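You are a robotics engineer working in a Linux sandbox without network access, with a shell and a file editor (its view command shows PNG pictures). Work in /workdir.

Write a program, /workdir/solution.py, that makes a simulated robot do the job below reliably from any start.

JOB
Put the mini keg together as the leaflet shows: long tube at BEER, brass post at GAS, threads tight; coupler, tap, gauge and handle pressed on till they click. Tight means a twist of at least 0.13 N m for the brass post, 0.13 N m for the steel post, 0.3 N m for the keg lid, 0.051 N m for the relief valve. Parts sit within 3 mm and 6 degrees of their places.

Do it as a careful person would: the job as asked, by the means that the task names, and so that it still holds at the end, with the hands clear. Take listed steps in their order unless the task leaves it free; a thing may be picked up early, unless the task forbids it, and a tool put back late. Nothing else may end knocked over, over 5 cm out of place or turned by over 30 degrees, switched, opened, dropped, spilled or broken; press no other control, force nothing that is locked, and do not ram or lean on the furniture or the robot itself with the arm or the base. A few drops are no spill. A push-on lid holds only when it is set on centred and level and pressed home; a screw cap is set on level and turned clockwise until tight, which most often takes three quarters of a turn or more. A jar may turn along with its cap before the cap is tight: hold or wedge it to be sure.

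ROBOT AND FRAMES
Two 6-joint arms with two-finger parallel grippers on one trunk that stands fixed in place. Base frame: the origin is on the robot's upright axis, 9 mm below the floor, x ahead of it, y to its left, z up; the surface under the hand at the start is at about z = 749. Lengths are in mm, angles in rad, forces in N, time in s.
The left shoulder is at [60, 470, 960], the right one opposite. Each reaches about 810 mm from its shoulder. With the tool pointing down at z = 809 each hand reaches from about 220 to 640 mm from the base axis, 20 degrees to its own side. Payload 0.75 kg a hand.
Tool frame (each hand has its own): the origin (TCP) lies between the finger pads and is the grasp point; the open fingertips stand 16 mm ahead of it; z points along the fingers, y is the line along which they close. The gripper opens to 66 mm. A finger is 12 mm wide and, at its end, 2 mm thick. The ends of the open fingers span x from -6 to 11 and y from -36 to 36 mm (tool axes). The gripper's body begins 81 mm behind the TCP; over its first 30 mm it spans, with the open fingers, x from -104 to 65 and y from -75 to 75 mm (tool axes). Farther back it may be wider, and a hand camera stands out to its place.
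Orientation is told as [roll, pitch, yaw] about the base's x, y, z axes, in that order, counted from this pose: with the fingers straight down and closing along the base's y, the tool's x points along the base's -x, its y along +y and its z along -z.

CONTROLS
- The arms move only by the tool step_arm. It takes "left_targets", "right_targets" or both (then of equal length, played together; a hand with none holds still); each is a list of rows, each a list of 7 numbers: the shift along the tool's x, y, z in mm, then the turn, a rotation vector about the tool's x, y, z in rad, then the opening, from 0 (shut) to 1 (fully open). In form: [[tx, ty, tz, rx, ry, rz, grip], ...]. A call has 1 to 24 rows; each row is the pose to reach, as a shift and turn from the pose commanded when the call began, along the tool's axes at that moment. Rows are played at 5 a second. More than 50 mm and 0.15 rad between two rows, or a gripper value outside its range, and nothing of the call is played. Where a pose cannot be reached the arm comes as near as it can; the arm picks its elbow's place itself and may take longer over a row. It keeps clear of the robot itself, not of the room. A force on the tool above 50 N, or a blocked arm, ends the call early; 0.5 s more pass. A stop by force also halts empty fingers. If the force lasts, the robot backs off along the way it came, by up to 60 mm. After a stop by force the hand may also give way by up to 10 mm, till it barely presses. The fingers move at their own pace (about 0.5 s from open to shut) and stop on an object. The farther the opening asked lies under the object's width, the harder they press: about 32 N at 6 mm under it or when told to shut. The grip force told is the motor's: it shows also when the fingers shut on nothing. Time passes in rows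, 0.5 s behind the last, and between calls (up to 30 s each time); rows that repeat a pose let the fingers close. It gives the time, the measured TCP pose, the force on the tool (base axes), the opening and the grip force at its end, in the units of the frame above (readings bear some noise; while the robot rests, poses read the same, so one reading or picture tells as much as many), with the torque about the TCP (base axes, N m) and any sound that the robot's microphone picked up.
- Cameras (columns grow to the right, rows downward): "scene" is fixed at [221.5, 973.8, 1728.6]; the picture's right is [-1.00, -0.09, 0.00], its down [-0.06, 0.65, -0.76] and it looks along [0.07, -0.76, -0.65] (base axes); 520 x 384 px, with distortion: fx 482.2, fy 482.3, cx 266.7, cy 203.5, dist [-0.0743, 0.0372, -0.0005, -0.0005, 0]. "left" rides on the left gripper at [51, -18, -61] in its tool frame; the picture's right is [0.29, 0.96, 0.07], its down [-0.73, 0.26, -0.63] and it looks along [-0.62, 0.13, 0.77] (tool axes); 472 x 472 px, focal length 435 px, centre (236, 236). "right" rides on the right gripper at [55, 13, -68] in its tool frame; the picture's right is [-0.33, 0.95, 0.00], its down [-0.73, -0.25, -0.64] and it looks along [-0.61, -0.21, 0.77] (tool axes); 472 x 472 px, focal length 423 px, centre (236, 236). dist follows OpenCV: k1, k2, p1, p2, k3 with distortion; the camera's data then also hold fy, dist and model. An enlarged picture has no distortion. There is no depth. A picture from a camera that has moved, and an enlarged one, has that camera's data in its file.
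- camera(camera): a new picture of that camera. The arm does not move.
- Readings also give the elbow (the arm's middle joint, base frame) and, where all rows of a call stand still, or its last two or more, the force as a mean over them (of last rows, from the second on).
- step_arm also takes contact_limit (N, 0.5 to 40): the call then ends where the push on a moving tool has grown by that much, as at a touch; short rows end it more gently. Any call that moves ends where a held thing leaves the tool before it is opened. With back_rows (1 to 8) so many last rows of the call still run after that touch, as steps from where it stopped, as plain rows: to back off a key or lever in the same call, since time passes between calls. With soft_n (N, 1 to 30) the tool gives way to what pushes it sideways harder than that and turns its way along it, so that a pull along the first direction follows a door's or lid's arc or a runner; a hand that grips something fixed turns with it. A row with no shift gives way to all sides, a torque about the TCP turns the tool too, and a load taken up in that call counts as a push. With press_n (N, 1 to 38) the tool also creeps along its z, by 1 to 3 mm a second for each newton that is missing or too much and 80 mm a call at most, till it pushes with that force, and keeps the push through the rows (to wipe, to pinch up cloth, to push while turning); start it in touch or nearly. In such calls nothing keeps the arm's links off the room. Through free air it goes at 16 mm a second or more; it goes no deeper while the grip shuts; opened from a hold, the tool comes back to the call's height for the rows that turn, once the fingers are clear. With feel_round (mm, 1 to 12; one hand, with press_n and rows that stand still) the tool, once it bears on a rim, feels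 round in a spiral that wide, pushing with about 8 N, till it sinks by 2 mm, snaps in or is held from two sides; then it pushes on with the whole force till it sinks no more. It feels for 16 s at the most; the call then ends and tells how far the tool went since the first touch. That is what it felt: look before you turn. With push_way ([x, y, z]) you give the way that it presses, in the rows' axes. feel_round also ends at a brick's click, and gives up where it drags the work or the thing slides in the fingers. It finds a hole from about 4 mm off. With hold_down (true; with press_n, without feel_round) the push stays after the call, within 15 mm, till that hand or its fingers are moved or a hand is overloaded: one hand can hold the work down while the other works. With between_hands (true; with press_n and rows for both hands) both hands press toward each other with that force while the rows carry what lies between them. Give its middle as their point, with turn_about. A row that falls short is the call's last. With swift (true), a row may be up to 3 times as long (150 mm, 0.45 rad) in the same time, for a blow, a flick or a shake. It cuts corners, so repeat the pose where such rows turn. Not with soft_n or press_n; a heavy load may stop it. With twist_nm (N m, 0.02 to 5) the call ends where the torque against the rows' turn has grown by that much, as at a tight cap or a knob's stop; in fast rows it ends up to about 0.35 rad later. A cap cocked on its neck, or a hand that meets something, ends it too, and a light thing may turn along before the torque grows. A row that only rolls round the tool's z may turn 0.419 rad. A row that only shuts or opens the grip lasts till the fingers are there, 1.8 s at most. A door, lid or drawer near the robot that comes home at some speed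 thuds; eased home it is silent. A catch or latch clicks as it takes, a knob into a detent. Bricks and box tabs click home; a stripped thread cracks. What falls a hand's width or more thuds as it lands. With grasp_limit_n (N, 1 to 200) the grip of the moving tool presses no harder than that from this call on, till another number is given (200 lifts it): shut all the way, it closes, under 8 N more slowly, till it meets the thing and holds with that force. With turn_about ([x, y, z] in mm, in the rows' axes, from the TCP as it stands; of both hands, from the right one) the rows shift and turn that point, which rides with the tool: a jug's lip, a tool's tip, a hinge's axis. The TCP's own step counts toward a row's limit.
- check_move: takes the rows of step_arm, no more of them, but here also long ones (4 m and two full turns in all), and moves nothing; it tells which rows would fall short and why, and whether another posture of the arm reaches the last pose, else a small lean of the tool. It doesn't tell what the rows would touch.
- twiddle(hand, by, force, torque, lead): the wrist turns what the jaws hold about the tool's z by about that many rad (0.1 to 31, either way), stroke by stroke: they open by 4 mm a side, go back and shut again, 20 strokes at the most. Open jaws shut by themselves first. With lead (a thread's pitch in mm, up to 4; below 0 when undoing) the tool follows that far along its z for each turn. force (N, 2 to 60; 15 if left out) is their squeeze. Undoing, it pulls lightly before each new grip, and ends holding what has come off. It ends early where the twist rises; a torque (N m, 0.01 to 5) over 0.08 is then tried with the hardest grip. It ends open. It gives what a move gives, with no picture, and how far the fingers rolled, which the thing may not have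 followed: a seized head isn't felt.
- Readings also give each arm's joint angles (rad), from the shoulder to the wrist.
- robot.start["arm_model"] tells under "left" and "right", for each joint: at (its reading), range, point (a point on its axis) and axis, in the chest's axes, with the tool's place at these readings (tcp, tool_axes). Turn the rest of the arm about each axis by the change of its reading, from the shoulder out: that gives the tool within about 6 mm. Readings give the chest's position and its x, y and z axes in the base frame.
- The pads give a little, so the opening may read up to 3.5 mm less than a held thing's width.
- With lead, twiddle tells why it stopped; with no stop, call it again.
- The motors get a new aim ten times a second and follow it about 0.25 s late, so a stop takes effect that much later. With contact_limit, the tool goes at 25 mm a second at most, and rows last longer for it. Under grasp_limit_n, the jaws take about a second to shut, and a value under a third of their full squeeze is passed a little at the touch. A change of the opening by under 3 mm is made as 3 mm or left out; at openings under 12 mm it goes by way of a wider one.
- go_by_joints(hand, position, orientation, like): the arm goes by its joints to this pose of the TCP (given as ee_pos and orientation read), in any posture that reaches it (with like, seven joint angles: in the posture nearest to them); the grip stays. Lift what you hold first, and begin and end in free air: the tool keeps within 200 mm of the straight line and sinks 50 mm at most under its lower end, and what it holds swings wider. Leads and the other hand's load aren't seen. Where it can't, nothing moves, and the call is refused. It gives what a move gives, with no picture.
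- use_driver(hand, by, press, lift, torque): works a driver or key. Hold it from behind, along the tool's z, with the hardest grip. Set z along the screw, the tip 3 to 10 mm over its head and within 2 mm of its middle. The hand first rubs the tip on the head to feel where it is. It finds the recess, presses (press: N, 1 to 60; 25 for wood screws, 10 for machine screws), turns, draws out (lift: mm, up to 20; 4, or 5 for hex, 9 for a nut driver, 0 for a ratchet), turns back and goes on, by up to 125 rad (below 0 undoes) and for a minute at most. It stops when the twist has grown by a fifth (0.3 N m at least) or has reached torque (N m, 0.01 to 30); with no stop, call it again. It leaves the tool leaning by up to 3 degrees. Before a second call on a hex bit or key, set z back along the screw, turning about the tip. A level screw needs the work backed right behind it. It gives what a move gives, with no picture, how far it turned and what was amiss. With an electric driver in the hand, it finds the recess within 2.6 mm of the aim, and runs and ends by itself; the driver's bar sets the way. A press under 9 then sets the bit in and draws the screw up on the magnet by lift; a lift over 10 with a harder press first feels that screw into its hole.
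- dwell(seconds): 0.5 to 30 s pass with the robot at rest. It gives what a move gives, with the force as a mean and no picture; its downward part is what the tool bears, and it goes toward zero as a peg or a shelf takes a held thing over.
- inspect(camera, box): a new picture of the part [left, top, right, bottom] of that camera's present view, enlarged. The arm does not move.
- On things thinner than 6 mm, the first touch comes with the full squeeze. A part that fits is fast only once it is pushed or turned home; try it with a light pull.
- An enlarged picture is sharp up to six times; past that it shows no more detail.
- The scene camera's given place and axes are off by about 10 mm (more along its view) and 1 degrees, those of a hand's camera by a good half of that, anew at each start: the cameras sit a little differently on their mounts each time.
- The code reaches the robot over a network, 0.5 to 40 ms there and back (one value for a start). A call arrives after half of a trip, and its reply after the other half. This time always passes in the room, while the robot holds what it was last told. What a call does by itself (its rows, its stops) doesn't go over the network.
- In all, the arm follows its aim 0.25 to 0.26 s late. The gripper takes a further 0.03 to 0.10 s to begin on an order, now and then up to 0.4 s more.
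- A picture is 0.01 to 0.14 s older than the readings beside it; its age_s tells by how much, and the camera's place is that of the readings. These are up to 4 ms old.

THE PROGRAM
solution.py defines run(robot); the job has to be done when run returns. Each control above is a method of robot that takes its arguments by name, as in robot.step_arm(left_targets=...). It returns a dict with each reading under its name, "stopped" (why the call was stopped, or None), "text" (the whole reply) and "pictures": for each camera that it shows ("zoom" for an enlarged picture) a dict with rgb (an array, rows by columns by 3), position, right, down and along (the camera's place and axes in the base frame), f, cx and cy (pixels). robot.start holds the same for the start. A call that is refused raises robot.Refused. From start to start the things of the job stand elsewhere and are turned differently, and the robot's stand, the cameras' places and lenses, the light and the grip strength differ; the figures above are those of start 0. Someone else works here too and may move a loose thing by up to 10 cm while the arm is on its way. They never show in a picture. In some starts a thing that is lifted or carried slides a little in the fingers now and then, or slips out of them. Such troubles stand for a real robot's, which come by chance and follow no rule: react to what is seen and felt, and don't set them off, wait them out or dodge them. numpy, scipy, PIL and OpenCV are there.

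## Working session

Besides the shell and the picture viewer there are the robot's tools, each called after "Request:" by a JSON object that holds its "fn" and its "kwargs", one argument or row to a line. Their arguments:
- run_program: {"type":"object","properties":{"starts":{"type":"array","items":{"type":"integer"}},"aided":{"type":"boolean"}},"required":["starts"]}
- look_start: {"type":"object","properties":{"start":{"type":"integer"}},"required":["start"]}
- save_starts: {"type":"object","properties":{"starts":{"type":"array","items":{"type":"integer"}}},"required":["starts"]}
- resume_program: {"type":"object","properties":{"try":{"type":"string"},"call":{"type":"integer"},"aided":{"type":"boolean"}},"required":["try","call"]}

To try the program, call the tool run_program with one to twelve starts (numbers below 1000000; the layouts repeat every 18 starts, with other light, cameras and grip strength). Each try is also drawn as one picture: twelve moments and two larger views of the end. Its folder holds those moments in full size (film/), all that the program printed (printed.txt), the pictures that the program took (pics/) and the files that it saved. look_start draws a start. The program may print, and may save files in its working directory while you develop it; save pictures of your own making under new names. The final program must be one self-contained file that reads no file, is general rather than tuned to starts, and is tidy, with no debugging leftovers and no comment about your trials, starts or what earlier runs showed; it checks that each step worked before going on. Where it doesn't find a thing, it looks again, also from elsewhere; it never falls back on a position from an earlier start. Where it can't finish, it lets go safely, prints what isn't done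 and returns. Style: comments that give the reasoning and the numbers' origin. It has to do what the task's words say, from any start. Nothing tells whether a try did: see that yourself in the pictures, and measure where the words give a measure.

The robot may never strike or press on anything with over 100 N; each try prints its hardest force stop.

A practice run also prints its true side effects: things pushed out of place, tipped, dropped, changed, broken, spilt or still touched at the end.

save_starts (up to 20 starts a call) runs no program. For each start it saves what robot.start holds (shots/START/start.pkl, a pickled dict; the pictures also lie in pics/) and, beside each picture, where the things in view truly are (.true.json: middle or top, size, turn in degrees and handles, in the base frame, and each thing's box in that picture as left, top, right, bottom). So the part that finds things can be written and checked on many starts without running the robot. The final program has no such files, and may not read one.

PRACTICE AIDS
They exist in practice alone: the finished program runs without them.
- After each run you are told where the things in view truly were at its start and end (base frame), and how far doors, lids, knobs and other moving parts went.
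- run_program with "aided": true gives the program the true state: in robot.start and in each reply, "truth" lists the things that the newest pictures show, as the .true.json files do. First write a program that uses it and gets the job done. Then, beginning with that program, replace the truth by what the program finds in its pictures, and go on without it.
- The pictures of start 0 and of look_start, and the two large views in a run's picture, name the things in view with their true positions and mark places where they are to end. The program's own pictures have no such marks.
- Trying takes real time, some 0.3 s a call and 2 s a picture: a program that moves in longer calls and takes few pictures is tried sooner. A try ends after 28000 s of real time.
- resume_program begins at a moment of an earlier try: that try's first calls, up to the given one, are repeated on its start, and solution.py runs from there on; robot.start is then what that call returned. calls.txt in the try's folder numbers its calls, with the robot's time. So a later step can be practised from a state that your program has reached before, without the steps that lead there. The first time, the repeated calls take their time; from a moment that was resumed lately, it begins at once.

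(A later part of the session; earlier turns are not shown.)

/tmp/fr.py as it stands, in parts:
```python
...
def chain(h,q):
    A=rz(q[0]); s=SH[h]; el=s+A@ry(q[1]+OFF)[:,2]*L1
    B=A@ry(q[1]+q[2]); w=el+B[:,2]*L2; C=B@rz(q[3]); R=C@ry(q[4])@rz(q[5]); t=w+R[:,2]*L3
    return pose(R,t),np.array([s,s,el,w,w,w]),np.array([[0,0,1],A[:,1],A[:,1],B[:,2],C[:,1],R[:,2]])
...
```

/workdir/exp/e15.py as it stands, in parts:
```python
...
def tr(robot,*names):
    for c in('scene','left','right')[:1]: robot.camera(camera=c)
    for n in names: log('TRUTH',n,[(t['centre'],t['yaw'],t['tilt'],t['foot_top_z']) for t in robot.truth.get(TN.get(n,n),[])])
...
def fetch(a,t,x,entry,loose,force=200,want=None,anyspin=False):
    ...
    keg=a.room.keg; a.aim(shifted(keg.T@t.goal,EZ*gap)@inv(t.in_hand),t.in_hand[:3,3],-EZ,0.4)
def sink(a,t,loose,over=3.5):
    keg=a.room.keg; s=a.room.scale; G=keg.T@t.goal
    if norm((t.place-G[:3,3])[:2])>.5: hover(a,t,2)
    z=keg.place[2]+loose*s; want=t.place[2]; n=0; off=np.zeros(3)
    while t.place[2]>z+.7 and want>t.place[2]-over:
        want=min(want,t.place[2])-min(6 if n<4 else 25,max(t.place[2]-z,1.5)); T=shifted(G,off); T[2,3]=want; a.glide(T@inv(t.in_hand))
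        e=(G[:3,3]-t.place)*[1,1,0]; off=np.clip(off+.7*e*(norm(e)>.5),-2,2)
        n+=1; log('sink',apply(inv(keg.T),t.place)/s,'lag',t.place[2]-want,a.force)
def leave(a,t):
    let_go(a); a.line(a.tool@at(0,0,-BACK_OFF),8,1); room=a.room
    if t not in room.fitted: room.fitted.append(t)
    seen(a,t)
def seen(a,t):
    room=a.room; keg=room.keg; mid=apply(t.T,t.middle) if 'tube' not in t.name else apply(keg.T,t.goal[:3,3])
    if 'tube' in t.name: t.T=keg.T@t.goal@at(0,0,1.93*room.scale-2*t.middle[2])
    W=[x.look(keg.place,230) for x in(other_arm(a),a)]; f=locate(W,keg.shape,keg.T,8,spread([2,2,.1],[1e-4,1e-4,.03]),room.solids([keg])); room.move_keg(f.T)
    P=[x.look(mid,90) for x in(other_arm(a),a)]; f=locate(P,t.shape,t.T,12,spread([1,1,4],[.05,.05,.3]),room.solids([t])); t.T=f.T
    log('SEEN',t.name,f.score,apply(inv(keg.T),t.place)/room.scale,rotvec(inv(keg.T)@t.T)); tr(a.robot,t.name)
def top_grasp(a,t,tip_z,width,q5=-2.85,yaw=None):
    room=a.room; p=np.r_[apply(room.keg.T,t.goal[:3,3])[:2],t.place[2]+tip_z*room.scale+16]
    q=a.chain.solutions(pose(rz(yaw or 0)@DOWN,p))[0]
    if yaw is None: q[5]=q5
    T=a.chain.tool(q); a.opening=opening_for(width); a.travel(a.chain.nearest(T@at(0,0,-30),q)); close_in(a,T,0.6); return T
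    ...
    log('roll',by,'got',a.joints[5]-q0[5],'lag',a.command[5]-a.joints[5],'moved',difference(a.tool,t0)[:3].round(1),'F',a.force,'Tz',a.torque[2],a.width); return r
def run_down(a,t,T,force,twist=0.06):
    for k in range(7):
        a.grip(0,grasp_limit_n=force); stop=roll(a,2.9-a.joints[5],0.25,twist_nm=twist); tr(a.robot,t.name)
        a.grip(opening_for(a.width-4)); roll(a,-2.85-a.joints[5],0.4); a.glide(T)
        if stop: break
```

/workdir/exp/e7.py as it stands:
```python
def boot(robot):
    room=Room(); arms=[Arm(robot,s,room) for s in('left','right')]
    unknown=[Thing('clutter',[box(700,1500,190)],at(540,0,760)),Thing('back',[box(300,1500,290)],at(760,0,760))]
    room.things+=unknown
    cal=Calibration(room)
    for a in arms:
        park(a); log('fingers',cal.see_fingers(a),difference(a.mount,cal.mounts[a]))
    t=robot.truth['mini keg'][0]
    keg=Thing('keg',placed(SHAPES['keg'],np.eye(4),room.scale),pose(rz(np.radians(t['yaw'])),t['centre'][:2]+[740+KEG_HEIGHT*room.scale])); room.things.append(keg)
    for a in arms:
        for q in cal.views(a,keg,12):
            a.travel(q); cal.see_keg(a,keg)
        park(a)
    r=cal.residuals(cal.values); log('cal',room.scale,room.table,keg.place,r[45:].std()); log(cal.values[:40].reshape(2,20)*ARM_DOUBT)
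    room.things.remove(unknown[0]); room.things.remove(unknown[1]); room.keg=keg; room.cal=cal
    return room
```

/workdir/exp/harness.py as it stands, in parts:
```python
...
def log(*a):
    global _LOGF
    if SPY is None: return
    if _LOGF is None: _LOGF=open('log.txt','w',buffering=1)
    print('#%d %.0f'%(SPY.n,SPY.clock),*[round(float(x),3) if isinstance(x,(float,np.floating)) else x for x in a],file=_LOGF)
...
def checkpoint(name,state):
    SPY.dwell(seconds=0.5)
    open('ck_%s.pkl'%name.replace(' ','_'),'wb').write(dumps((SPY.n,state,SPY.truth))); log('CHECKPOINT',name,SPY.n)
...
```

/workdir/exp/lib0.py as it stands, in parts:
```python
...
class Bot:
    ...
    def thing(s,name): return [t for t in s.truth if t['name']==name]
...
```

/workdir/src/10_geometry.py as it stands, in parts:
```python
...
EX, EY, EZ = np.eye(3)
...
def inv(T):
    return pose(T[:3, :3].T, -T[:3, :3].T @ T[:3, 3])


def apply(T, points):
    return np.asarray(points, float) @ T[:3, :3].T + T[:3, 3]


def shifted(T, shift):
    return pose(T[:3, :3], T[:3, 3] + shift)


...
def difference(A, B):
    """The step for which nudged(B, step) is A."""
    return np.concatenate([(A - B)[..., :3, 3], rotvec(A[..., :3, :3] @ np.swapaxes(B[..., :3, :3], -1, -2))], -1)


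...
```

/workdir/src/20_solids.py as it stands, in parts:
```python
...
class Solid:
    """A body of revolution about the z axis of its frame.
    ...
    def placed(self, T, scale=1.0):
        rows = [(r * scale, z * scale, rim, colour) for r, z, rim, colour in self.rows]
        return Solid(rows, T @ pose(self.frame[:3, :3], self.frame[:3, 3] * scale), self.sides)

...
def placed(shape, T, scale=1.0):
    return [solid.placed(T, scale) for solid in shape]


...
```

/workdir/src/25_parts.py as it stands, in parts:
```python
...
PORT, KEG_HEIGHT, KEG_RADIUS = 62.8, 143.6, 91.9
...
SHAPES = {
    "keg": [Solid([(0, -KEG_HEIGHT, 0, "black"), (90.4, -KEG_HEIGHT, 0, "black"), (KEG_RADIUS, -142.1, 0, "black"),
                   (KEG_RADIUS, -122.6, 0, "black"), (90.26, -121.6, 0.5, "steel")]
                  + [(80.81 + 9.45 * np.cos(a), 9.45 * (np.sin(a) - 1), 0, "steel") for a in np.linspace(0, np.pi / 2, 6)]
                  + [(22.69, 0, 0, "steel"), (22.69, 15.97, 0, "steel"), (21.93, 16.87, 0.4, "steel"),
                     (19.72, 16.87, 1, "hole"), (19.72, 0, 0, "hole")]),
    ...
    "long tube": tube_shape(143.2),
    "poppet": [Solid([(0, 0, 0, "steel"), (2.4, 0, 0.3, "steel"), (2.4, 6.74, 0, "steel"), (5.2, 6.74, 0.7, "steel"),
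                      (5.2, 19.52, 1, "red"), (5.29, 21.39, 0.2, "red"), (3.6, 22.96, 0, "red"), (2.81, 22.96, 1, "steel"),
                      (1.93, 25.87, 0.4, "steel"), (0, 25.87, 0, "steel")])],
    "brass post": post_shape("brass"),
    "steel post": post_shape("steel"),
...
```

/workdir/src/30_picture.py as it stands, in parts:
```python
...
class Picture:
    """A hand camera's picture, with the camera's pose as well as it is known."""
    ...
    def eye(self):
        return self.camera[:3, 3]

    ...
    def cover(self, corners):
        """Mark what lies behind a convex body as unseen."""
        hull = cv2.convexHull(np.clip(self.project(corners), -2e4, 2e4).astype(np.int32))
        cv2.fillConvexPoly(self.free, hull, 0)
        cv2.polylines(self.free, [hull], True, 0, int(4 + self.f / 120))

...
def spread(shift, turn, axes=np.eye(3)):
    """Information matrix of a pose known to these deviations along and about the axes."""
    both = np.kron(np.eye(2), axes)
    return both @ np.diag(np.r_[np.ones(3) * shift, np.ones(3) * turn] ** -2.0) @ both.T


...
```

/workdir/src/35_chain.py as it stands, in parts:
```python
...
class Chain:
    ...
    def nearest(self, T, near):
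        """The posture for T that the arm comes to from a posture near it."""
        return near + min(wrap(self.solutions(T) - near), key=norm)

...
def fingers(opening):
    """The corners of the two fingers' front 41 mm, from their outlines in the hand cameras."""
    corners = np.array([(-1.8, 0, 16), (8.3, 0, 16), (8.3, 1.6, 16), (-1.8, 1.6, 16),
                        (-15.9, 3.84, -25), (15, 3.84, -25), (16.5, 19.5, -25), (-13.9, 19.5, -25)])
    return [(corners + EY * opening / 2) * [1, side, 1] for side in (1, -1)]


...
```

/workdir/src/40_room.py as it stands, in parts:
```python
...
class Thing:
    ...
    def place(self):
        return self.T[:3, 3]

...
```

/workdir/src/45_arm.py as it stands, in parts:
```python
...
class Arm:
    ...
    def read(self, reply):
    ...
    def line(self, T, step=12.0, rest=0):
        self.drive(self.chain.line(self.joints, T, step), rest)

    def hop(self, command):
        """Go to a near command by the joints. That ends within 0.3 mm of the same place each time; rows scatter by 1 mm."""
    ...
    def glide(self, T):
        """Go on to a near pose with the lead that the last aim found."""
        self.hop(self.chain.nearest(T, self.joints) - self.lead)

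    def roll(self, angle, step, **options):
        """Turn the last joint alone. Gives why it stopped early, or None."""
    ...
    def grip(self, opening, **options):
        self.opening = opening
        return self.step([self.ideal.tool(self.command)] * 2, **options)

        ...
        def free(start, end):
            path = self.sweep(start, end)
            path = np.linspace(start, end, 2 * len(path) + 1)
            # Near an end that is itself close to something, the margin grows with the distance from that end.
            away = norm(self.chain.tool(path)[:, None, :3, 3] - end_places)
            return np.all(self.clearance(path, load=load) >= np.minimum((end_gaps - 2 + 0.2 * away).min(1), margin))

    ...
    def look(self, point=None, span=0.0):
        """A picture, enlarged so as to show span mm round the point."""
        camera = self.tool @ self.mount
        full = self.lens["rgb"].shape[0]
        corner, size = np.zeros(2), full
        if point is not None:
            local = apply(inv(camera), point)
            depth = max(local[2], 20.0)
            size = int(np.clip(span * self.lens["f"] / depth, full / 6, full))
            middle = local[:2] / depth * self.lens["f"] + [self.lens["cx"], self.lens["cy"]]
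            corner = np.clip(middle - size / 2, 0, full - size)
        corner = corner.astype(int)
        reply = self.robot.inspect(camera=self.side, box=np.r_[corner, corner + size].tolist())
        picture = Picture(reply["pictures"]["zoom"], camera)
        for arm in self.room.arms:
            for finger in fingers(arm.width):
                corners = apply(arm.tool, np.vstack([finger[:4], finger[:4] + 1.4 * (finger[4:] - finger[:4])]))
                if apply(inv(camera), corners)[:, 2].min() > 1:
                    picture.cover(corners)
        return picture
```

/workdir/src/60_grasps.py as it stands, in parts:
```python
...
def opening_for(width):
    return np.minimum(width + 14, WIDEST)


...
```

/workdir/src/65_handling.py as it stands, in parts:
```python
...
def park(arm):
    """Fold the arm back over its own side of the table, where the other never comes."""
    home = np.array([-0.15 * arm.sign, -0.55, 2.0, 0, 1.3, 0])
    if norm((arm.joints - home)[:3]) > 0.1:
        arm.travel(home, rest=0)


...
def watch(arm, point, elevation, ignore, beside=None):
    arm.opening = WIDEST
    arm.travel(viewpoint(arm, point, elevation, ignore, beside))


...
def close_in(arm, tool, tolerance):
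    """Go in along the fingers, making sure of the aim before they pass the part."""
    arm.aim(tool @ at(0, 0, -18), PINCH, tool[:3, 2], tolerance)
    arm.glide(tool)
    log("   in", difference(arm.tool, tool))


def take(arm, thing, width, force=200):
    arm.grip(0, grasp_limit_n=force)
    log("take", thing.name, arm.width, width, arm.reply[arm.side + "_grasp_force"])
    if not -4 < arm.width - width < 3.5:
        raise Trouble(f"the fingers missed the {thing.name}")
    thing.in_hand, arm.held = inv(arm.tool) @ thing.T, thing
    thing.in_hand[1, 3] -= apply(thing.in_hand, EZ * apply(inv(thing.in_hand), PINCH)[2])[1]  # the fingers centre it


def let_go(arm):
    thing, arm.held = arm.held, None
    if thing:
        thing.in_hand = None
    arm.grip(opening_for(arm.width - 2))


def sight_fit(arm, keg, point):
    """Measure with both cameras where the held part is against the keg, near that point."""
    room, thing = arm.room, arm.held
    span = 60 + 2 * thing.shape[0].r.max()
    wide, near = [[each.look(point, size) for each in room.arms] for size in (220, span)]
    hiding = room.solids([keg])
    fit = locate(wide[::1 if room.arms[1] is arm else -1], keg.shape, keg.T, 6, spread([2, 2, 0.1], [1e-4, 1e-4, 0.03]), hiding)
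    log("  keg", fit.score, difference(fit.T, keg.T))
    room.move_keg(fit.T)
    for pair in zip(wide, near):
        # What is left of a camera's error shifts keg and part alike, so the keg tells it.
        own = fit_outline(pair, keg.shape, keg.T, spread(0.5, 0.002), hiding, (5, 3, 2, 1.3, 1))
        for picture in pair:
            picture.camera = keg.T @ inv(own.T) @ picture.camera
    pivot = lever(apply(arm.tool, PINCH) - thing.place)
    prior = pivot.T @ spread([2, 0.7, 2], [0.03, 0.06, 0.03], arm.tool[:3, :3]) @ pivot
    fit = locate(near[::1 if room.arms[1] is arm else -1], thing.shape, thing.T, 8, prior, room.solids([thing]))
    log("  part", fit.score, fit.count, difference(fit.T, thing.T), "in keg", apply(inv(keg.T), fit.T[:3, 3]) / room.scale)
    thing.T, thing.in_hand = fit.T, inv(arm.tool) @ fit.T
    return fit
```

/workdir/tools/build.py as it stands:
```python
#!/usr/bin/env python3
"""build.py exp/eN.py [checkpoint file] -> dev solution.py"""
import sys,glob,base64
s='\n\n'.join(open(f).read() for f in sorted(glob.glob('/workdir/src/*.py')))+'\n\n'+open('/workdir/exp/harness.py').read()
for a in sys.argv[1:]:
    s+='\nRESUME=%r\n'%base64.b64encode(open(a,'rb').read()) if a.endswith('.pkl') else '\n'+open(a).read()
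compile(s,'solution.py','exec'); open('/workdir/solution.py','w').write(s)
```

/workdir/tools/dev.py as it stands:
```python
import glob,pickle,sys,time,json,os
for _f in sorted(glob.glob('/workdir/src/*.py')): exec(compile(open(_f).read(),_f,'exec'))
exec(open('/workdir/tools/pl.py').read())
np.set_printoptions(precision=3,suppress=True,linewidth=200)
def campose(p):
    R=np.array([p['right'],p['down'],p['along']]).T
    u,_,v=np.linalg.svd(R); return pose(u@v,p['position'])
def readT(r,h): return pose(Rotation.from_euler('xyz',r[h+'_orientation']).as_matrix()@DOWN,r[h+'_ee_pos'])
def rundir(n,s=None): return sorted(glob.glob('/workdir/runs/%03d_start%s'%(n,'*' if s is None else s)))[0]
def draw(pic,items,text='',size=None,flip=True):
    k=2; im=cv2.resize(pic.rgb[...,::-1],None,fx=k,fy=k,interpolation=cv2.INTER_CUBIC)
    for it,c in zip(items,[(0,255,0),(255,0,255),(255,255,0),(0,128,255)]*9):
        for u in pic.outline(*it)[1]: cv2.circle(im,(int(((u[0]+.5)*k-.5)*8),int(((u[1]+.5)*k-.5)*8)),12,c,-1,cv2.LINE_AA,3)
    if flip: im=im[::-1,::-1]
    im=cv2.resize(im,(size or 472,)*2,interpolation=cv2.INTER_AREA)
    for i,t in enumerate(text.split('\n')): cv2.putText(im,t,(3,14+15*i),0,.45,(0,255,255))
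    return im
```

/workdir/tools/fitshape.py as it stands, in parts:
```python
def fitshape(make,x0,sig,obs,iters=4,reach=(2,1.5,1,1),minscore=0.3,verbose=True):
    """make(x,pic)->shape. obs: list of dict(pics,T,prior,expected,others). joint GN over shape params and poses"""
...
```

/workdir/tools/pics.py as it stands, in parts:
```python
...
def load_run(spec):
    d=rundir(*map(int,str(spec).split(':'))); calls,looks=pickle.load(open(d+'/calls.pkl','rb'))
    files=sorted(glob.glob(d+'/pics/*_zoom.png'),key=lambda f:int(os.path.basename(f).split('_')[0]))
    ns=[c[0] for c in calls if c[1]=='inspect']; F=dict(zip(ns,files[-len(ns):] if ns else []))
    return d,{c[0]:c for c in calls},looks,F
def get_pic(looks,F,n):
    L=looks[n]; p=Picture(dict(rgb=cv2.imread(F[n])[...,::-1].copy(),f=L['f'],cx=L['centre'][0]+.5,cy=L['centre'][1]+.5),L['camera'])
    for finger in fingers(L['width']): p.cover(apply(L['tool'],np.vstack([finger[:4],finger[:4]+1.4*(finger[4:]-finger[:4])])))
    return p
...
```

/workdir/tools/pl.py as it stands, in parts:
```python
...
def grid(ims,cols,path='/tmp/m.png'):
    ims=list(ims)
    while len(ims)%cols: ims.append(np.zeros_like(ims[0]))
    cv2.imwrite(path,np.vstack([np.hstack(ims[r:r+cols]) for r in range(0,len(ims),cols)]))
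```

View /tmp/m.png

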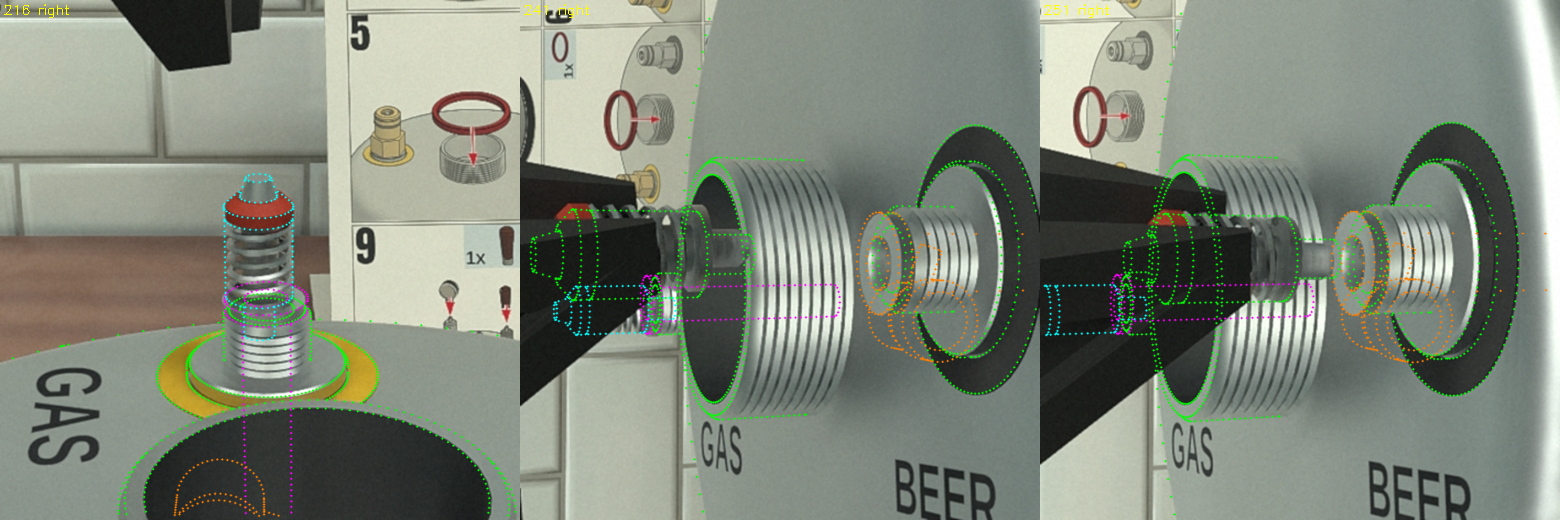

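```bash
cd /workdir && cat > /tmp/a.py <<'E'
exec(open('/workdir/tools/pics.py').read()); exec(open('/workdir/tools/fitshape.py').read())
d,C,looks,F=load_run(24); s=1.1173
def make(x,p=None):
    rs,ls,ch,rb,zb,zr0,zr1,rr,zr2,rp,rt,rR=x
    return placed([Solid([(0,0,0,'steel'),(rs-ch,0,0,'steel'),(rs,ch,.3,'steel'),(rs,ls,0,'steel'),(rb-.6,ls,0,'steel'),(rb,ls+.6,.3,'steel'),(rb,zb,.5,'steel'),(rb-1,zb,0,'steel'),(rb-1,zr0,0,'red'),(rR,zr0,1,'red'),(rR,zr1,.2,'red'),(rr,zr2,0,'red'),(rp,zr2,1,'steel'),(rt,25.87,.4,'steel'),(0,25.87,0,'steel')])],np.eye(4),s)
def pic(n,other):
    p=get_pic(looks,F,n); L=looks[other]
    for finger in fingers(L['width']): p.cover(apply(L['tool'],np.vstack([finger[:4],finger[:4]+1.4*(finger[4:]-finger[:4])])))
    return p
obs=[]
for a,b,k,dz in((196,197,0,0),(209,210,0,0),(240,241,1,0),(250,251,1,.8)):
    T=shifted([T for n,T,h in looks[a]['things'] if n=='poppet'][k],EZ*dz); obs.append(dict(pics=[pic(b,a),pic(a,a)],T=T,expected=T,prior=spread(1,.04)))
x0=np.array([2.3,5.4,.8,5.2,8.3,19.5,21.4,3.6,23,2.8,1.9,5.29])
x,sd=fitshape(make,x0,np.ones(12)*.5,obs,6,(4,3,2,1.5,1,1)); print(x.round(2),sd.round(2))
grid([draw(p,[(make(x),o['T'])],'%.2f'%o['score'],700)[150:550,100:500] for i in(0,1) for o in obs for p in o['pics'][i:i+1]],4)
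E
python3 /tmp/a.py
```

```text
it 0 score [0.396 0.441 0.461]
it 1 score [0.422 0.448 0.471]
it 2 score [0.419 0.442 0.484]
it 3 score [0.422 0.449 0.494]
it 4 score [0.423 0.451 0.503]
it 5 score [0.434 0.453 0.506]
[ 2.3   5.42  1.    5.28  8.02 19.44 21.39  3.63 23.18  2.92  2.    5.16] [0.04 0.15 0.18 0.04 0.15 0.12 0.11 0.49 0.11 0.04 0.06 0.04]
```

View /tmp/m.png

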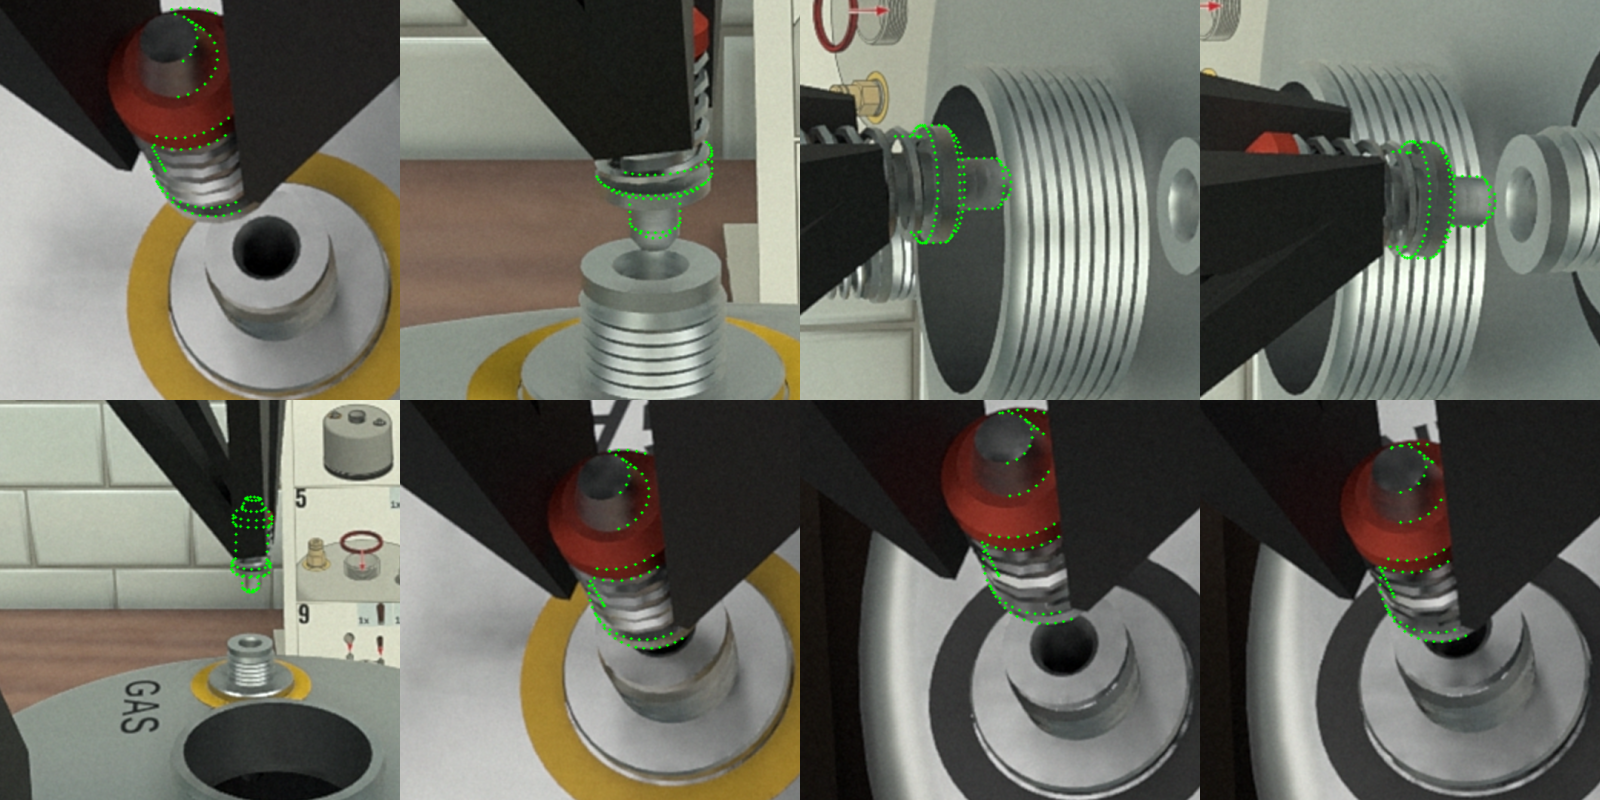

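```bash
cd /workdir && python3 - <<'E'
s=open('src/25_parts.py').read()
a=s.index('    "poppet": [Solid'); b=s.index('    "brass post": post_shape')
s=s[:a]+'''    "poppet": [Solid([(0, 0, 0, "steel"), (1.3, 0, 0, "steel"), (2.3, 1, 0.3, "steel"), (2.3, 5.55, 0, "steel"),
                      (4.7, 5.55, 0, "steel"), (5.25, 6.1, 0.3, "steel"), (5.25, 8.05, 0.3, "steel"), (5.2, 19.45, 1, "red"),
                      (5.2, 21.39, 0.2, "red"), (3.6, 23.1, 0, "red"), (2.9, 23.1, 1, "steel"), (2, 25.87, 0.4, "steel"),
                      (0, 25.87, 0, "steel")])],
'''+s[b:]
open('src/25_parts.py','w').write(s)
s=open('src/45_arm.py').read()
a=s.index('        picture = Picture(reply')
s=s[:a]+'''        picture = Picture(reply["pictures"]["zoom"], camera)
        cover_fingers(picture, self.room.arms)
        return picture


def cover_fingers(picture, arms, holder=None):
    """Mark the fingers as unseen. Of the holder's, only one that stands in front of what it holds."""
    picture.free[:], picture.cache = 1, {}
    for arm in arms:
        for side, finger in zip((1, -1), fingers(arm.width)):
            corners = apply(arm.tool, np.vstack([finger[:4], finger[:4] + 1.4 * (finger[4:] - finger[:4])]))
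            behind = arm is holder and side * apply(inv(arm.tool), picture.eye)[1] < arm.width / 2
            if not behind and apply(inv(picture.camera), corners)[:, 2].min() > 1:
                picture.cover(corners)
'''
open('src/45_arm.py','w').write(s)
s=open('src/65_handling.py').read()
s=s.replace('''    arm.grip(opening_for(arm.width - 2))
''','''    width = arm.width
    for play in (-2, 2.5):  # ease off, then let it settle between the fingers: a quick release flicks a light part
        arm.grip(max(width + play, 0))
    arm.grip(opening_for(width - 2))
''').replace('''            picture.camera = keg.T @ inv(own.T) @ picture.camera
''','''            picture.camera = keg.T @ inv(own.T) @ picture.camera
            cover_fingers(picture, room.arms, arm)
''')
open('src/65_handling.py','w').write(s)
s=open('exp/e15.py').read()
s=s.replace("while t.place[2]>z+.7 and want>t.place[2]-over:","while t.place[2]>z-4 and want>t.place[2]-over:").replace("max(t.place[2]-z,1.5)","max(t.place[2]-z,2)").replace("over=3.5","over=2.5")
a=s.index('def run_down(')
s=s[:a]+'''def run_down(a,t,T,force,twist=0.06):
    q=a.chain.nearest(T,a.joints)
    for k in range(7):
        a.grip(0,grasp_limit_n=force); stop=roll(a,2.9-a.joints[5],0.25,twist_nm=twist); tr(a.robot,t.name)
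        a.grip(opening_for(a.width-4)); a.hop(q-a.lead); log('back',difference(a.tool,T))
        if stop: break
'''
open('exp/e15.py','w').write(s)
E
cat > exp/e20.py <<'E'
def main(robot,room):
    L,R=room.arms; P=room.parts
    for t in P['poppet']: t.shape=placed(SHAPES['poppet'],np.eye(4),room.scale)
    for n,k,x,entry,loose in (('poppet',1,PORT,13.1,7.5),('brass post',0,-PORT,33.5,6.6),('steel post',0,PORT,33.5,6.6)):
        t=P[n][k]; fetch(L,t,x,entry,loose); sink(L,t,loose); leave(L,t)
    checkpoint('posts',room); park(R)
    for n in('brass post','steel post'):
        t=P[n][0]; T=top_grasp(L,t,16,20.5); run_down(L,t,T,10); L.line(shifted(L.tool,EZ*40),8,1)
    checkpoint('snug',room)
    t=P['seal'][0]; fetch(R,t,0,16.87,0,force=2); sink(R,t,0); leave(R,t); checkpoint('seal',room)
    t=P['lid'][0]; fetch(L,t,0,16.87,4); sink(L,t,4); leave(L,t); checkpoint('lid',room)
E
python3 tools/build.py exp/e7.py exp/e15.py exp/e20.py runs/024_start7/ck_poppet0.pkl; grep CHECK runs/024_start7/log.txt
```

```text
#119 198 CHECKPOINT short tube0 119
#178 258 CHECKPOINT long tube0 178
#219 304 CHECKPOINT poppet0 219
#260 354 CHECKPOINT poppet1 260
#304 407 CHECKPOINT brass post0 304
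#350 460 CHECKPOINT steel post0 350
```

Request:
{"fn": "resume_program", "kwargs": {
  "try": "024_start7",
  "call": 219,
  "aided": true
}}

```text
start 7: the program crashed; ended at 605 s after 201 calls; force stops 0; side effects: none; picture: runs/026_start7/film.png
truly, at the start (base frame, mm): mini keg middle [319.0, 37.0, 825.0], turned -175.0 degrees; short gas tube middle [326.0, 323.0, 760.0], turned 88.0 degrees; poppet middle [557.0, 260.0, 775.0], turned 30.0 degrees; long dip tube middle [535.0, 376.0, 819.0], turned -54.0 degrees; poppet middle [568.0, 203.0, 775.0], turned -33.0 degrees; lid seal middle [486.0, -172.0, 757.0], turned -75.0 degrees; brass post middle [372.0, 235.0, 753.0], turned -105.0 degrees; gas coupler middle [567.0, 59.0, 749.0], turned 172.0 degrees; steel post middle [432.0, 257.0, 747.0], turned -74.0 degrees; beer tap middle [317.0, -358.0, 746.0], turned 79.0 degrees; keg lid middle [316.0, 408.0, 748.0], turned -104.0 degrees; relief valve middle [324.0, 239.0, 745.0], turned -104.0 degrees; pressure gauge middle [415.0, -196.0, 745.0], turned -71.0 degrees; tap handle middle [413.0, -127.0, 746.0], turned 151.0 degrees; tube rack middle [552.0, 287.0, 751.0], turned -79.0 degrees; drying board middle [505.0, -244.0, 746.0], turned -75.0 degrees
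truly, at the end (base frame, mm): mini keg middle [321.0, 40.0, 825.0], turned -174.0 degrees; poppet middle [391.0, 48.0, 918.0], turned 14.0 degrees; long dip tube middle [251.0, 33.0, 830.0], turned -101.0 degrees; poppet middle [252.0, 33.0, 918.0], turned -97.0 degrees; lid seal middle [486.0, -172.0, 757.0], turned -75.0 degrees; brass post middle [391.0, 47.0, 916.0], turned -5.0 degrees; gas coupler middle [567.0, 59.0, 749.0], turned 172.0 degrees; steel post middle [251.0, 33.0, 916.0], turned -140.0 degrees; beer tap middle [317.0, -358.0, 746.0], turned 79.0 degrees; keg lid middle [316.0, 408.0, 748.0], turned -104.0 degrees; relief valve middle [324.0, 239.0, 745.0], turned -104.0 degrees; pressure gauge middle [415.0, -196.0, 745.0], turned -71.0 degrees; tap handle middle [413.0, -127.0, 746.0], turned 151.0 degrees; drying board middle [505.0, -244.0, 746.0], turned -75.0 degrees; mini keg leaflet middle [714.0, -179.0, 859.0], turned -89.0 degrees; tube rack middle [549.0, 286.0, 751.0], turned -80.0 degrees
calls 420 clock 605.3 cpu 13 wall 335
Traceback (most recent call last):
  File "solution.py", line 1340, in run
    try: main(SPY,state)
         ~~~~^^^^^^^^^^^
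  File "solution.py", line 1441, in main
    t=P['seal'][0]; fetch(R,t,0,16.87,0,force=2); sink(R,t,0); leave(R,t); checkpoint('seal',room)
                    ~~~~~^^^^^^^^^^^^^^^^^^^^^^^
  File "solution.py", line 1389, in fetch
    assert np.isfinite(c)
           ~~~~~~~~~~~^^^
AssertionError
```

```bash
cd /workdir && cut -c1-170 runs/026_start7/log.txt | grep -v 'relook\|  keg\| aim'
```

```text
#224 317 examine poppet 0.669 [564.826 206.361 760.134] [-0.003 -0.002  1.   ]
#224 317 plan poppet 165 277 1.747 tilt 0.175 11.777 [-0.462  0.843  1.173 -0.084  0.964 -2.635] [-1.105  0.377  1.489 -0.14   1.168 -2.155]
#229 323    in [-0.385  0.792 -0.52   0.002 -0.002  0.001]
#230 324 take poppet 10.5 11.777 33.2
#238 338   part 0.588 126.923 [-0.101 -0.779  0.357 -0.007 -0.017  0.   ] in keg [61.223  1.395 30.386]
#248 344   part 0.593 119.779 [-0.197  0.068 -0.61  -0.006  0.007  0.   ] in keg [62.873  0.297 15.676]
#249 345 sink [61.777  0.042 10.131] lag -0.219 [ 1.1 -0.7  1.3]
#250 346 sink [61.92  -0.479  7.106] lag -0.442 [ 1.2 -2.1  2.1]
#251 347 sink [61.822  0.055  6.664] lag 1.505 [ 1.4 -0.4  6.7]
#252 348 sink [61.707  0.198  6.665] lag 3.505 [ 2.1 -0.2 14.2]
#260 354 SEEN poppet 0.611 [62.024 -0.047  7.405] [-0.004  0.014  2.363]
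#261 354 TRUTH poppet [([389.0, 44.0, 918.0], 8.0, 0, [904.0, 932.0]), ([250.0, 31.0, 918.0], -98.0, 0, [904.0, 932.0])]
#268 372 examine brass post 0.649 [371.688 238.302 735.002] [0.003 0.011 1.   ]
#268 372 plan brass post 158 209 1.566 tilt 0.524 20.526 [-0.468  0.732  1.577 -0.342  1.266 -0.519] [-0.727  0.555  1.263 -0.529  1.213 -1.662]
#275 381    in [-0.035 -0.093 -0.122  0.003  0.003 -0.001]
#276 383 take brass post 19.4 20.526 32.8
#283 392   part 0.594 340.332 [ 0.375 -0.089  0.086  0.006 -0.012 -0.008] in keg [-63.914  -0.806  48.94 ]
#291 396   part 0.6 322.439 [-0.054 -0.056 -0.391 -0.002  0.004 -0.014] in keg [-62.813  -0.104  35.585]
#292 398 sink [-63.148  -0.724  28.447] lag -2.007 [ 1.5 -1.4  1. ]
#293 398 sink [-63.395  -0.532  22.649] lag -0.504 [ 1.4 -0.9  1.9]
#294 399 sink [-63.243  -0.201  16.415] lag -0.992 [ 1.8 -1.2  1.7]
#295 400 sink [-63.425  -0.33   10.635] lag -0.484 [ 1.6 -1.6  1.5]
#296 401 sink [-62.768  -0.118   6.273] lag -0.367 [ 1.5 -1.3  3.7]
#297 402 sink [-62.885   0.128   6.223] lag 1.945 [ 1.9  1.7 12.2]
#298 402 sink [-62.952   0.193   6.151] lag 3.863 [ 2.   4.5 13.7]
#306 409 SEEN brass post 0.608 [-63.024  -0.01    6.61 ] [-0.002  0.011 -1.059]
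#307 409 TRUTH brass post [([390.0, 43.0, 920.0], -56.0, 0, [903.0, 938.0])]
#312 422 examine steel post 0.597 [426.289 277.333 746.399] [-1.     0.008  0.   ]
#312 422 plan steel post 24 279 1.635 tilt 1.396 20.526 [-0.602  0.695  1.602  0.151  0.974  0.631] [-1.615  0.522  1.884  1.567  1.345 -2.369]
#319 431    in [ 0.148  0.199 -0.117  0.009  0.002  0.004]
#320 432 take steel post 19.4 20.526 32.8
#328 446   part 0.646 442.063 [-0.113  0.088 -0.168  0.01   0.001  0.004] in keg [63.486 -0.667 48.394]
#336 450   part 0.523 446.547 [ 0.494  0.141 -0.498 -0.005 -0.004  0.003] in keg [62.477  0.049 35.287]
#337 452 sink [62.68  -0.104 29.576] lag -0.406 [-0.4 -0.9  1.3]
#338 453 sink [62.743 -0.049 22.467] lag -1.973 [-0.6 -0.6  1.3]
#339 454 sink [62.706  0.442 15.914] lag -1.351 [ 0.2 -1.2  1.2]
#340 454 sink [62.732  0.372 10.092] lag -0.53 [-1.3 -1.1  1.5]
#341 455 sink [62.781  0.259  6.03 ] lag -0.639 [-2.9 -0.1  2.8]
#342 456 sink [62.671  0.304  5.982] lag 1.946 [-2.9  2.2  5.7]
#343 457 sink [62.567  0.365  6.022] lag 3.992 [-3.8  2.3  6.7]
#351 463 SEEN steel post 0.61 [63.035 -0.454  6.791] [-0.015  0.017  2.842]
#352 463 TRUTH steel post [([249.0, 31.0, 920.0], 168.0, 0, [903.0, 938.0])]
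#353 465 CHECKPOINT posts 353
#359 478    in [ 0.548 -0.728  3.173 -0.003 -0.005 -0.001]
#362 487 roll 5.751 got 5.744 lag 0.005 moved [ 0.2  2.4 -1.1] F [-2.7  4.1 -3.8] Tz 0.03 19.4
#363 487 TRUTH brass post [([390.0, 45.0, 919.0], -23.0, 0, [902.0, 937.0])]
#365 493 back [ 0.116  1.466  0.782 -0.001  0.001  0.002]
#367 500 roll 5.749 got 5.74 lag 0.006 moved [ 1.4  0.6 -1.1] F [-0.4  1.3  0.4] Tz 0.03 19.4
#368 500 TRUTH brass post [([390.0, 45.0, 918.0], 8.0, 0, [900.0, 935.0])]
#370 506 back [ 1.52   1.274  1.577 -0.005 -0.001  0.004]
#373 517 roll 5.752 got 5.745 lag 0.007 moved [ 1.4  3.3 -0.5] F [ 1.7 -0.1 -2.4] Tz 0.02 19.4
#374 517 TRUTH brass post [([391.0, 48.0, 917.0], 41.0, 0, [899.0, 935.0])]
#376 523 back [ 1.423  0.975  1.176 -0.004 -0.002  0.004]
#378 526   >> step_arm stopped in row 5 (left hand): the torque grew by the amount asked; the commanded pose is now the measured one {'stopped in row 5 (left hand)': 'the
#378 526 roll 5.75 got 0.788 lag 0.0 moved [-3.9 -1.9  0.3] F [-0.4 -1.6 -0.2] Tz -0.14 19.0
#379 526 TRUTH brass post [([391.0, 47.0, 916.0], -5.0, 0, [899.0, 934.0])]
#381 529 back [-0.573  0.462  1.183 -0.003  0.001  0.   ]
#390 539    in [ 0.423  0.714 -0.291 -0.005 -0.004  0.002]
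#393 548 roll 5.752 got 5.746 lag 0.006 moved [ 0.5  0.1 -1.3] F [ 0.9 -4.5  6.2] Tz 0.02 19.4
#394 548 TRUTH steel post [([251.0, 33.0, 919.0], -158.0, 0, [901.0, 937.0])]
#396 555 back [ 1.691  2.825 -5.079  0.009 -0.002  0.005]
#399 564 roll 5.753 got 5.749 lag 0.005 moved [-0.6 -0.4 -0.7] F [0.4 2.2 0.5] Tz 0.04 19.7
#400 564 TRUTH steel post [([251.0, 33.0, 918.0], -141.0, 0, [900.0, 935.0])]
#402 570 back [ 0.192  2.713 -5.769  0.012  0.001 -0.003]
#405 579 roll 5.756 got 5.75 lag 0.009 moved [-0.7 -0.1 -1.2] F [-1.5  1.4 -0.5] Tz 0.05 19.7
#406 579 TRUTH steel post [([251.0, 33.0, 916.0], -109.0, 0, [899.0, 934.0])]
#408 585 back [ 1.397  2.224 -6.874  0.011 -0.002 -0.   ]
#410 588   >> step_arm stopped in row 4 (left hand): the torque grew by the amount asked; the commanded pose is now the measured one {'stopped in row 4 (left hand)': 'the
#410 588 roll 5.749 got 0.74 lag 0.0 moved [1.  0.8 0.1] F [-0.5 -0.7  1.1] Tz -0.12 19.4
#411 588 TRUTH steel post [([251.0, 33.0, 916.0], -140.0, 0, [899.0, 934.0])]
#413 591 back [ 1.886  2.82  -6.868  0.011  0.002 -0.001]
#415 594 CHECKPOINT snug 415
#420 605 examine seal 0.542 [ 489.073 -168.603  753.97 ] [0.    0.009 1.   ]
#420 605 plan seal 106 0 inf tilt 0.0 62.252 [ 0.607  0.85   1.223 -0.016  1.095  0.245] [ 1.102  0.905  0.633 -0.026  1.636 -2.214]
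```

```bash
cd /workdir && python3 - <<'E'
s=open('exp/e15.py').read()
a=s.index('def run_down(')
s=s[:a]+'''def run_down(a,t,T,force,twist=0.06):
    for k in range(7):
        a.grip(0,grasp_limit_n=force); stop=roll(a,2.9-a.joints[5],0.3,twist_nm=twist); tr(a.robot,t.name)
        if stop: break
        a.grip(opening_for(a.width-2)); a.line(shifted(a.tool,EZ*18),9); close_in(a,T,.6)
def tighten(a,t,limit,n=12,step=.04):
    a.grip(0,grasp_limit_n=200)
    for i in range(n):
        roll(a,step,step)
        if -a.torque[2]>limit: break
    tr(a.robot,t.name,'mini keg')
def off(a):
    a.grip(opening_for(a.width-2)); a.line(shifted(a.tool,EZ*40),8,1)
'''
open('exp/e15.py','w').write(s)
E
cat > exp/e20.py <<'E'
def main(robot,room):
    L,R=room.arms; P=room.parts; s=room.scale
    t=P['seal'][0]; fetch(R,t,0,16.87,2.5,force=2); sink(R,t,0); leave(R,t); checkpoint('seal',room)
    t=P['lid'][0]; fetch(L,t,0,16.87,6); sink(L,t,4); leave(L,t); checkpoint('lid',room); park(R)
    T=top_grasp(L,t,5,55.6*s); run_down(L,t,T,12,.1); checkpoint('lidsnug',room); tighten(L,t,.45); off(L); watch(R,t.place,.5,[t,room.keg]); seen(L,t); checkpoint('lidtight',room)
    z=apply(inv(room.keg.T),t.place)[2]/s
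    t=P['valve'][0]; fetch(L,t,0,z+23.95,z+19); sink(L,t,z+19); leave(L,t); checkpoint('valve',room); park(R)
    T=top_grasp(L,t,5,18*s); run_down(L,t,T,6,.05); checkpoint('valvesnug',room); tighten(L,t,1,14); off(L)
E
python3 tools/build.py exp/e7.py exp/e15.py exp/e20.py runs/026_start7/ck_snug.pkl
```

```text
(no output)
```

Request:
{"fn": "resume_program", "kwargs": {
  "try": "026_start7",
  "call": 415,
  "aided": true
}}

```text
start 7: the program crashed; ended at 618 s after 15 calls; force stops 0; side effects: keg seal is still touched; picture: runs/027_start7/film.png
truly, at the start (base frame, mm): mini keg middle [319.0, 37.0, 825.0], turned -175.0 degrees; short gas tube middle [326.0, 323.0, 760.0], turned 88.0 degrees; poppet middle [557.0, 260.0, 775.0], turned 30.0 degrees; long dip tube middle [535.0, 376.0, 819.0], turned -54.0 degrees; poppet middle [568.0, 203.0, 775.0], turned -33.0 degrees; lid seal middle [486.0, -172.0, 757.0], turned -75.0 degrees; brass post middle [372.0, 235.0, 753.0], turned -105.0 degrees; gas coupler middle [567.0, 59.0, 749.0], turned 172.0 degrees; steel post middle [432.0, 257.0, 747.0], turned -74.0 degrees; beer tap middle [317.0, -358.0, 746.0], turned 79.0 degrees; keg lid middle [316.0, 408.0, 748.0], turned -104.0 degrees; relief valve middle [324.0, 239.0, 745.0], turned -104.0 degrees; pressure gauge middle [415.0, -196.0, 745.0], turned -71.0 degrees; tap handle middle [413.0, -127.0, 746.0], turned 151.0 degrees; tube rack middle [552.0, 287.0, 751.0], turned -79.0 degrees; drying board middle [505.0, -244.0, 746.0], turned -75.0 degrees
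truly, at the end (base frame, mm): mini keg middle [321.0, 40.0, 825.0], turned -174.0 degrees; short gas tube middle [390.0, 47.0, 885.0], turned -173.0 degrees; poppet middle [391.0, 48.0, 918.0], turned 14.0 degrees; long dip tube middle [251.0, 33.0, 830.0], turned -101.0 degrees; poppet middle [252.0, 33.0, 918.0], turned -97.0 degrees; lid seal middle [486.0, -171.0, 757.0], turned -76.0 degrees; brass post middle [391.0, 47.0, 916.0], turned -5.0 degrees; gas coupler middle [567.0, 59.0, 749.0], turned 172.0 degrees; steel post middle [251.0, 33.0, 916.0], turned -140.0 degrees; beer tap middle [317.0, -358.0, 746.0], turned 79.0 degrees; keg lid middle [316.0, 408.0, 748.0], turned -104.0 degrees; relief valve middle [324.0, 239.0, 745.0], turned -104.0 degrees; pressure gauge middle [415.0, -196.0, 745.0], turned -71.0 degrees; tap handle middle [413.0, -127.0, 746.0], turned 151.0 degrees; drying board middle [505.0, -244.0, 746.0], turned -75.0 degrees; mini keg leaflet middle [714.0, -179.0, 859.0], turned -89.0 degrees
calls 430 clock 617.7 cpu 1 wall 16
Traceback (most recent call last):
  File "solution.py", line 1340, in run
    try: main(SPY,state)
         ~~~~^^^^^^^^^^^
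  File "solution.py", line 1441, in main
    t=P['seal'][0]; fetch(R,t,0,16.87,2.5,force=2); sink(R,t,0); leave(R,t); checkpoint('seal',room)
                    ~~~~~^^^^^^^^^^^^^^^^^^^^^^^^^
  File "solution.py", line 1392, in fetch
    close_in(a,t.T@G.poses[i],0.8); take(a,t,G.widths[i],force); a.line(shifted(a.tool,EZ*rise),8)
                                    ~~~~^^^^^^^^^^^^^^^^^^^^^^^
  File "solution.py", line 1250, in take
    raise Trouble(f"the fingers missed the {thing.name}")
<run_path>.Trouble: the fingers missed the seal
```

```bash
cd /workdir && cut -c1-150 runs/027_start7/log.txt | grep -v 'relook\|  keg\| aim'
```

```text
#420 605 examine seal 0.559 [ 489.081 -168.688  753.968] [-0.     0.008  1.   ]
#420 605 plan seal 108 42 2.603 tilt 0.175 62.252 [0.536 0.812 1.315 0.188 1.007 1.633] [1.059 0.725 0.97  0.076 1.336 2.437]
#429 615    in [-0.359  0.31   0.366 -0.004  0.003  0.006]
#430 618 take seal 41.8 62.252 1.6
```

```bash
cd /workdir && python3 - <<'E'
s=open('src/65_handling.py').read()
s=s.replace('''def take(arm, thing, width, force=200):
    arm.grip(0, grasp_limit_n=force)
''','''def take(arm, thing, width):
    arm.grip(width - 4 if thing.name == "seal" else 0, grasp_limit_n=200)
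''').replace("-4 < arm.width - width","-5 < arm.width - width")
open('src/65_handling.py','w').write(s)
s=open('exp/e15.py').read()
s=s.replace("take(a,t,G.widths[i],force)","take(a,t,G.widths[i])")
open('exp/e15.py','w').write(s)
s=open('exp/e20.py').read()
s=s.replace("sink(R,t,0); leave(R,t)","R.glide(shifted(R.tool,-EZ*4)); [x.look(t.place,110) for x in room.arms]; leave(R,t)")
open('exp/e20.py','w').write(s)
E
python3 tools/build.py exp/e7.py exp/e15.py exp/e20.py runs/026_start7/ck_snug.pkl
```

```text
(no output)
```

Request:
{"fn": "resume_program", "kwargs": {
  "try": "026_start7",
  "call": 415,
  "aided": true
}}

```text
start 7: the program crashed; ended at 740 s after 114 calls; force stops 0; side effects: the hand isn't clear of keg lid; picture: runs/028_start7/film.png
truly, at the start (base frame, mm): mini keg middle [319.0, 37.0, 825.0], turned -175.0 degrees; short gas tube middle [326.0, 323.0, 760.0], turned 88.0 degrees; poppet middle [557.0, 260.0, 775.0], turned 30.0 degrees; long dip tube middle [535.0, 376.0, 819.0], turned -54.0 degrees; poppet middle [568.0, 203.0, 775.0], turned -33.0 degrees; lid seal middle [486.0, -172.0, 757.0], turned -75.0 degrees; brass post middle [372.0, 235.0, 753.0], turned -105.0 degrees; gas coupler middle [567.0, 59.0, 749.0], turned 172.0 degrees; steel post middle [432.0, 257.0, 747.0], turned -74.0 degrees; beer tap middle [317.0, -358.0, 746.0], turned 79.0 degrees; keg lid middle [316.0, 408.0, 748.0], turned -104.0 degrees; relief valve middle [324.0, 239.0, 745.0], turned -104.0 degrees; pressure gauge middle [415.0, -196.0, 745.0], turned -71.0 degrees; tap handle middle [413.0, -127.0, 746.0], turned 151.0 degrees; tube rack middle [552.0, 287.0, 751.0], turned -79.0 degrees; drying board middle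 [505.0, -244.0, 746.0], turned -75.0 degrees
truly, at the end (base frame, mm): mini keg middle [321.0, 40.0, 825.0], turned -174.0 degrees; poppet middle [252.0, 33.0, 918.0], turned -97.0 degrees; gas coupler middle [567.0, 59.0, 749.0], turned 172.0 degrees; steel post middle [251.0, 33.0, 916.0], turned -140.0 degrees; beer tap middle [317.0, -358.0, 746.0], turned 79.0 degrees; keg lid middle [321.0, 40.0, 916.0], turned 13.0 degrees; pressure gauge middle [415.0, -196.0, 745.0], turned -71.0 degrees; tap handle middle [413.0, -127.0, 746.0], turned 151.0 degrees; tube rack middle [549.0, 286.0, 751.0], turned -80.0 degrees; drying board middle [505.0, -244.0, 746.0], turned -75.0 degrees
calls 529 clock 739.9 cpu 7 wall 180
Traceback (most recent call last):
  File "solution.py", line 1340, in run
    try: main(SPY,state)
         ~~~~^^^^^^^^^^^
  File "solution.py", line 1443, in main
    T=top_grasp(L,t,5,55.6*s); run_down(L,t,T,12,.1); checkpoint('lidsnug',room); tighten(L,t,.45); off(L); watch(R,t.place,.5,[t,room.keg]); seen(L,t); checkpoint('lidtight',room)
                               ~~~~~~~~^^^^^^^^^^^^^
  File "solution.py", line 1429, in run_down
    a.grip(opening_for(a.width-2)); a.line(shifted(a.tool,EZ*18),9); close_in(a,T,.6)
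                                    ~~~~~~^^^^^^^^^^^^^^^^^^^^^^^^^
  File "solution.py", line 825, in line
    self.drive(self.chain.line(self.joints, T, step), rest)
    ~~~~~~~~~~^^^^^^^^^^^^^^^^^^^^^^^^^^^^^^^^^^^^^^^^^^^^^
  File "solution.py", line 822, in drive
    raise Trouble(f"the {self.side} arm was stopped: {stopped}")
<run_path>.Trouble: the left arm was stopped: the arm did not follow
```

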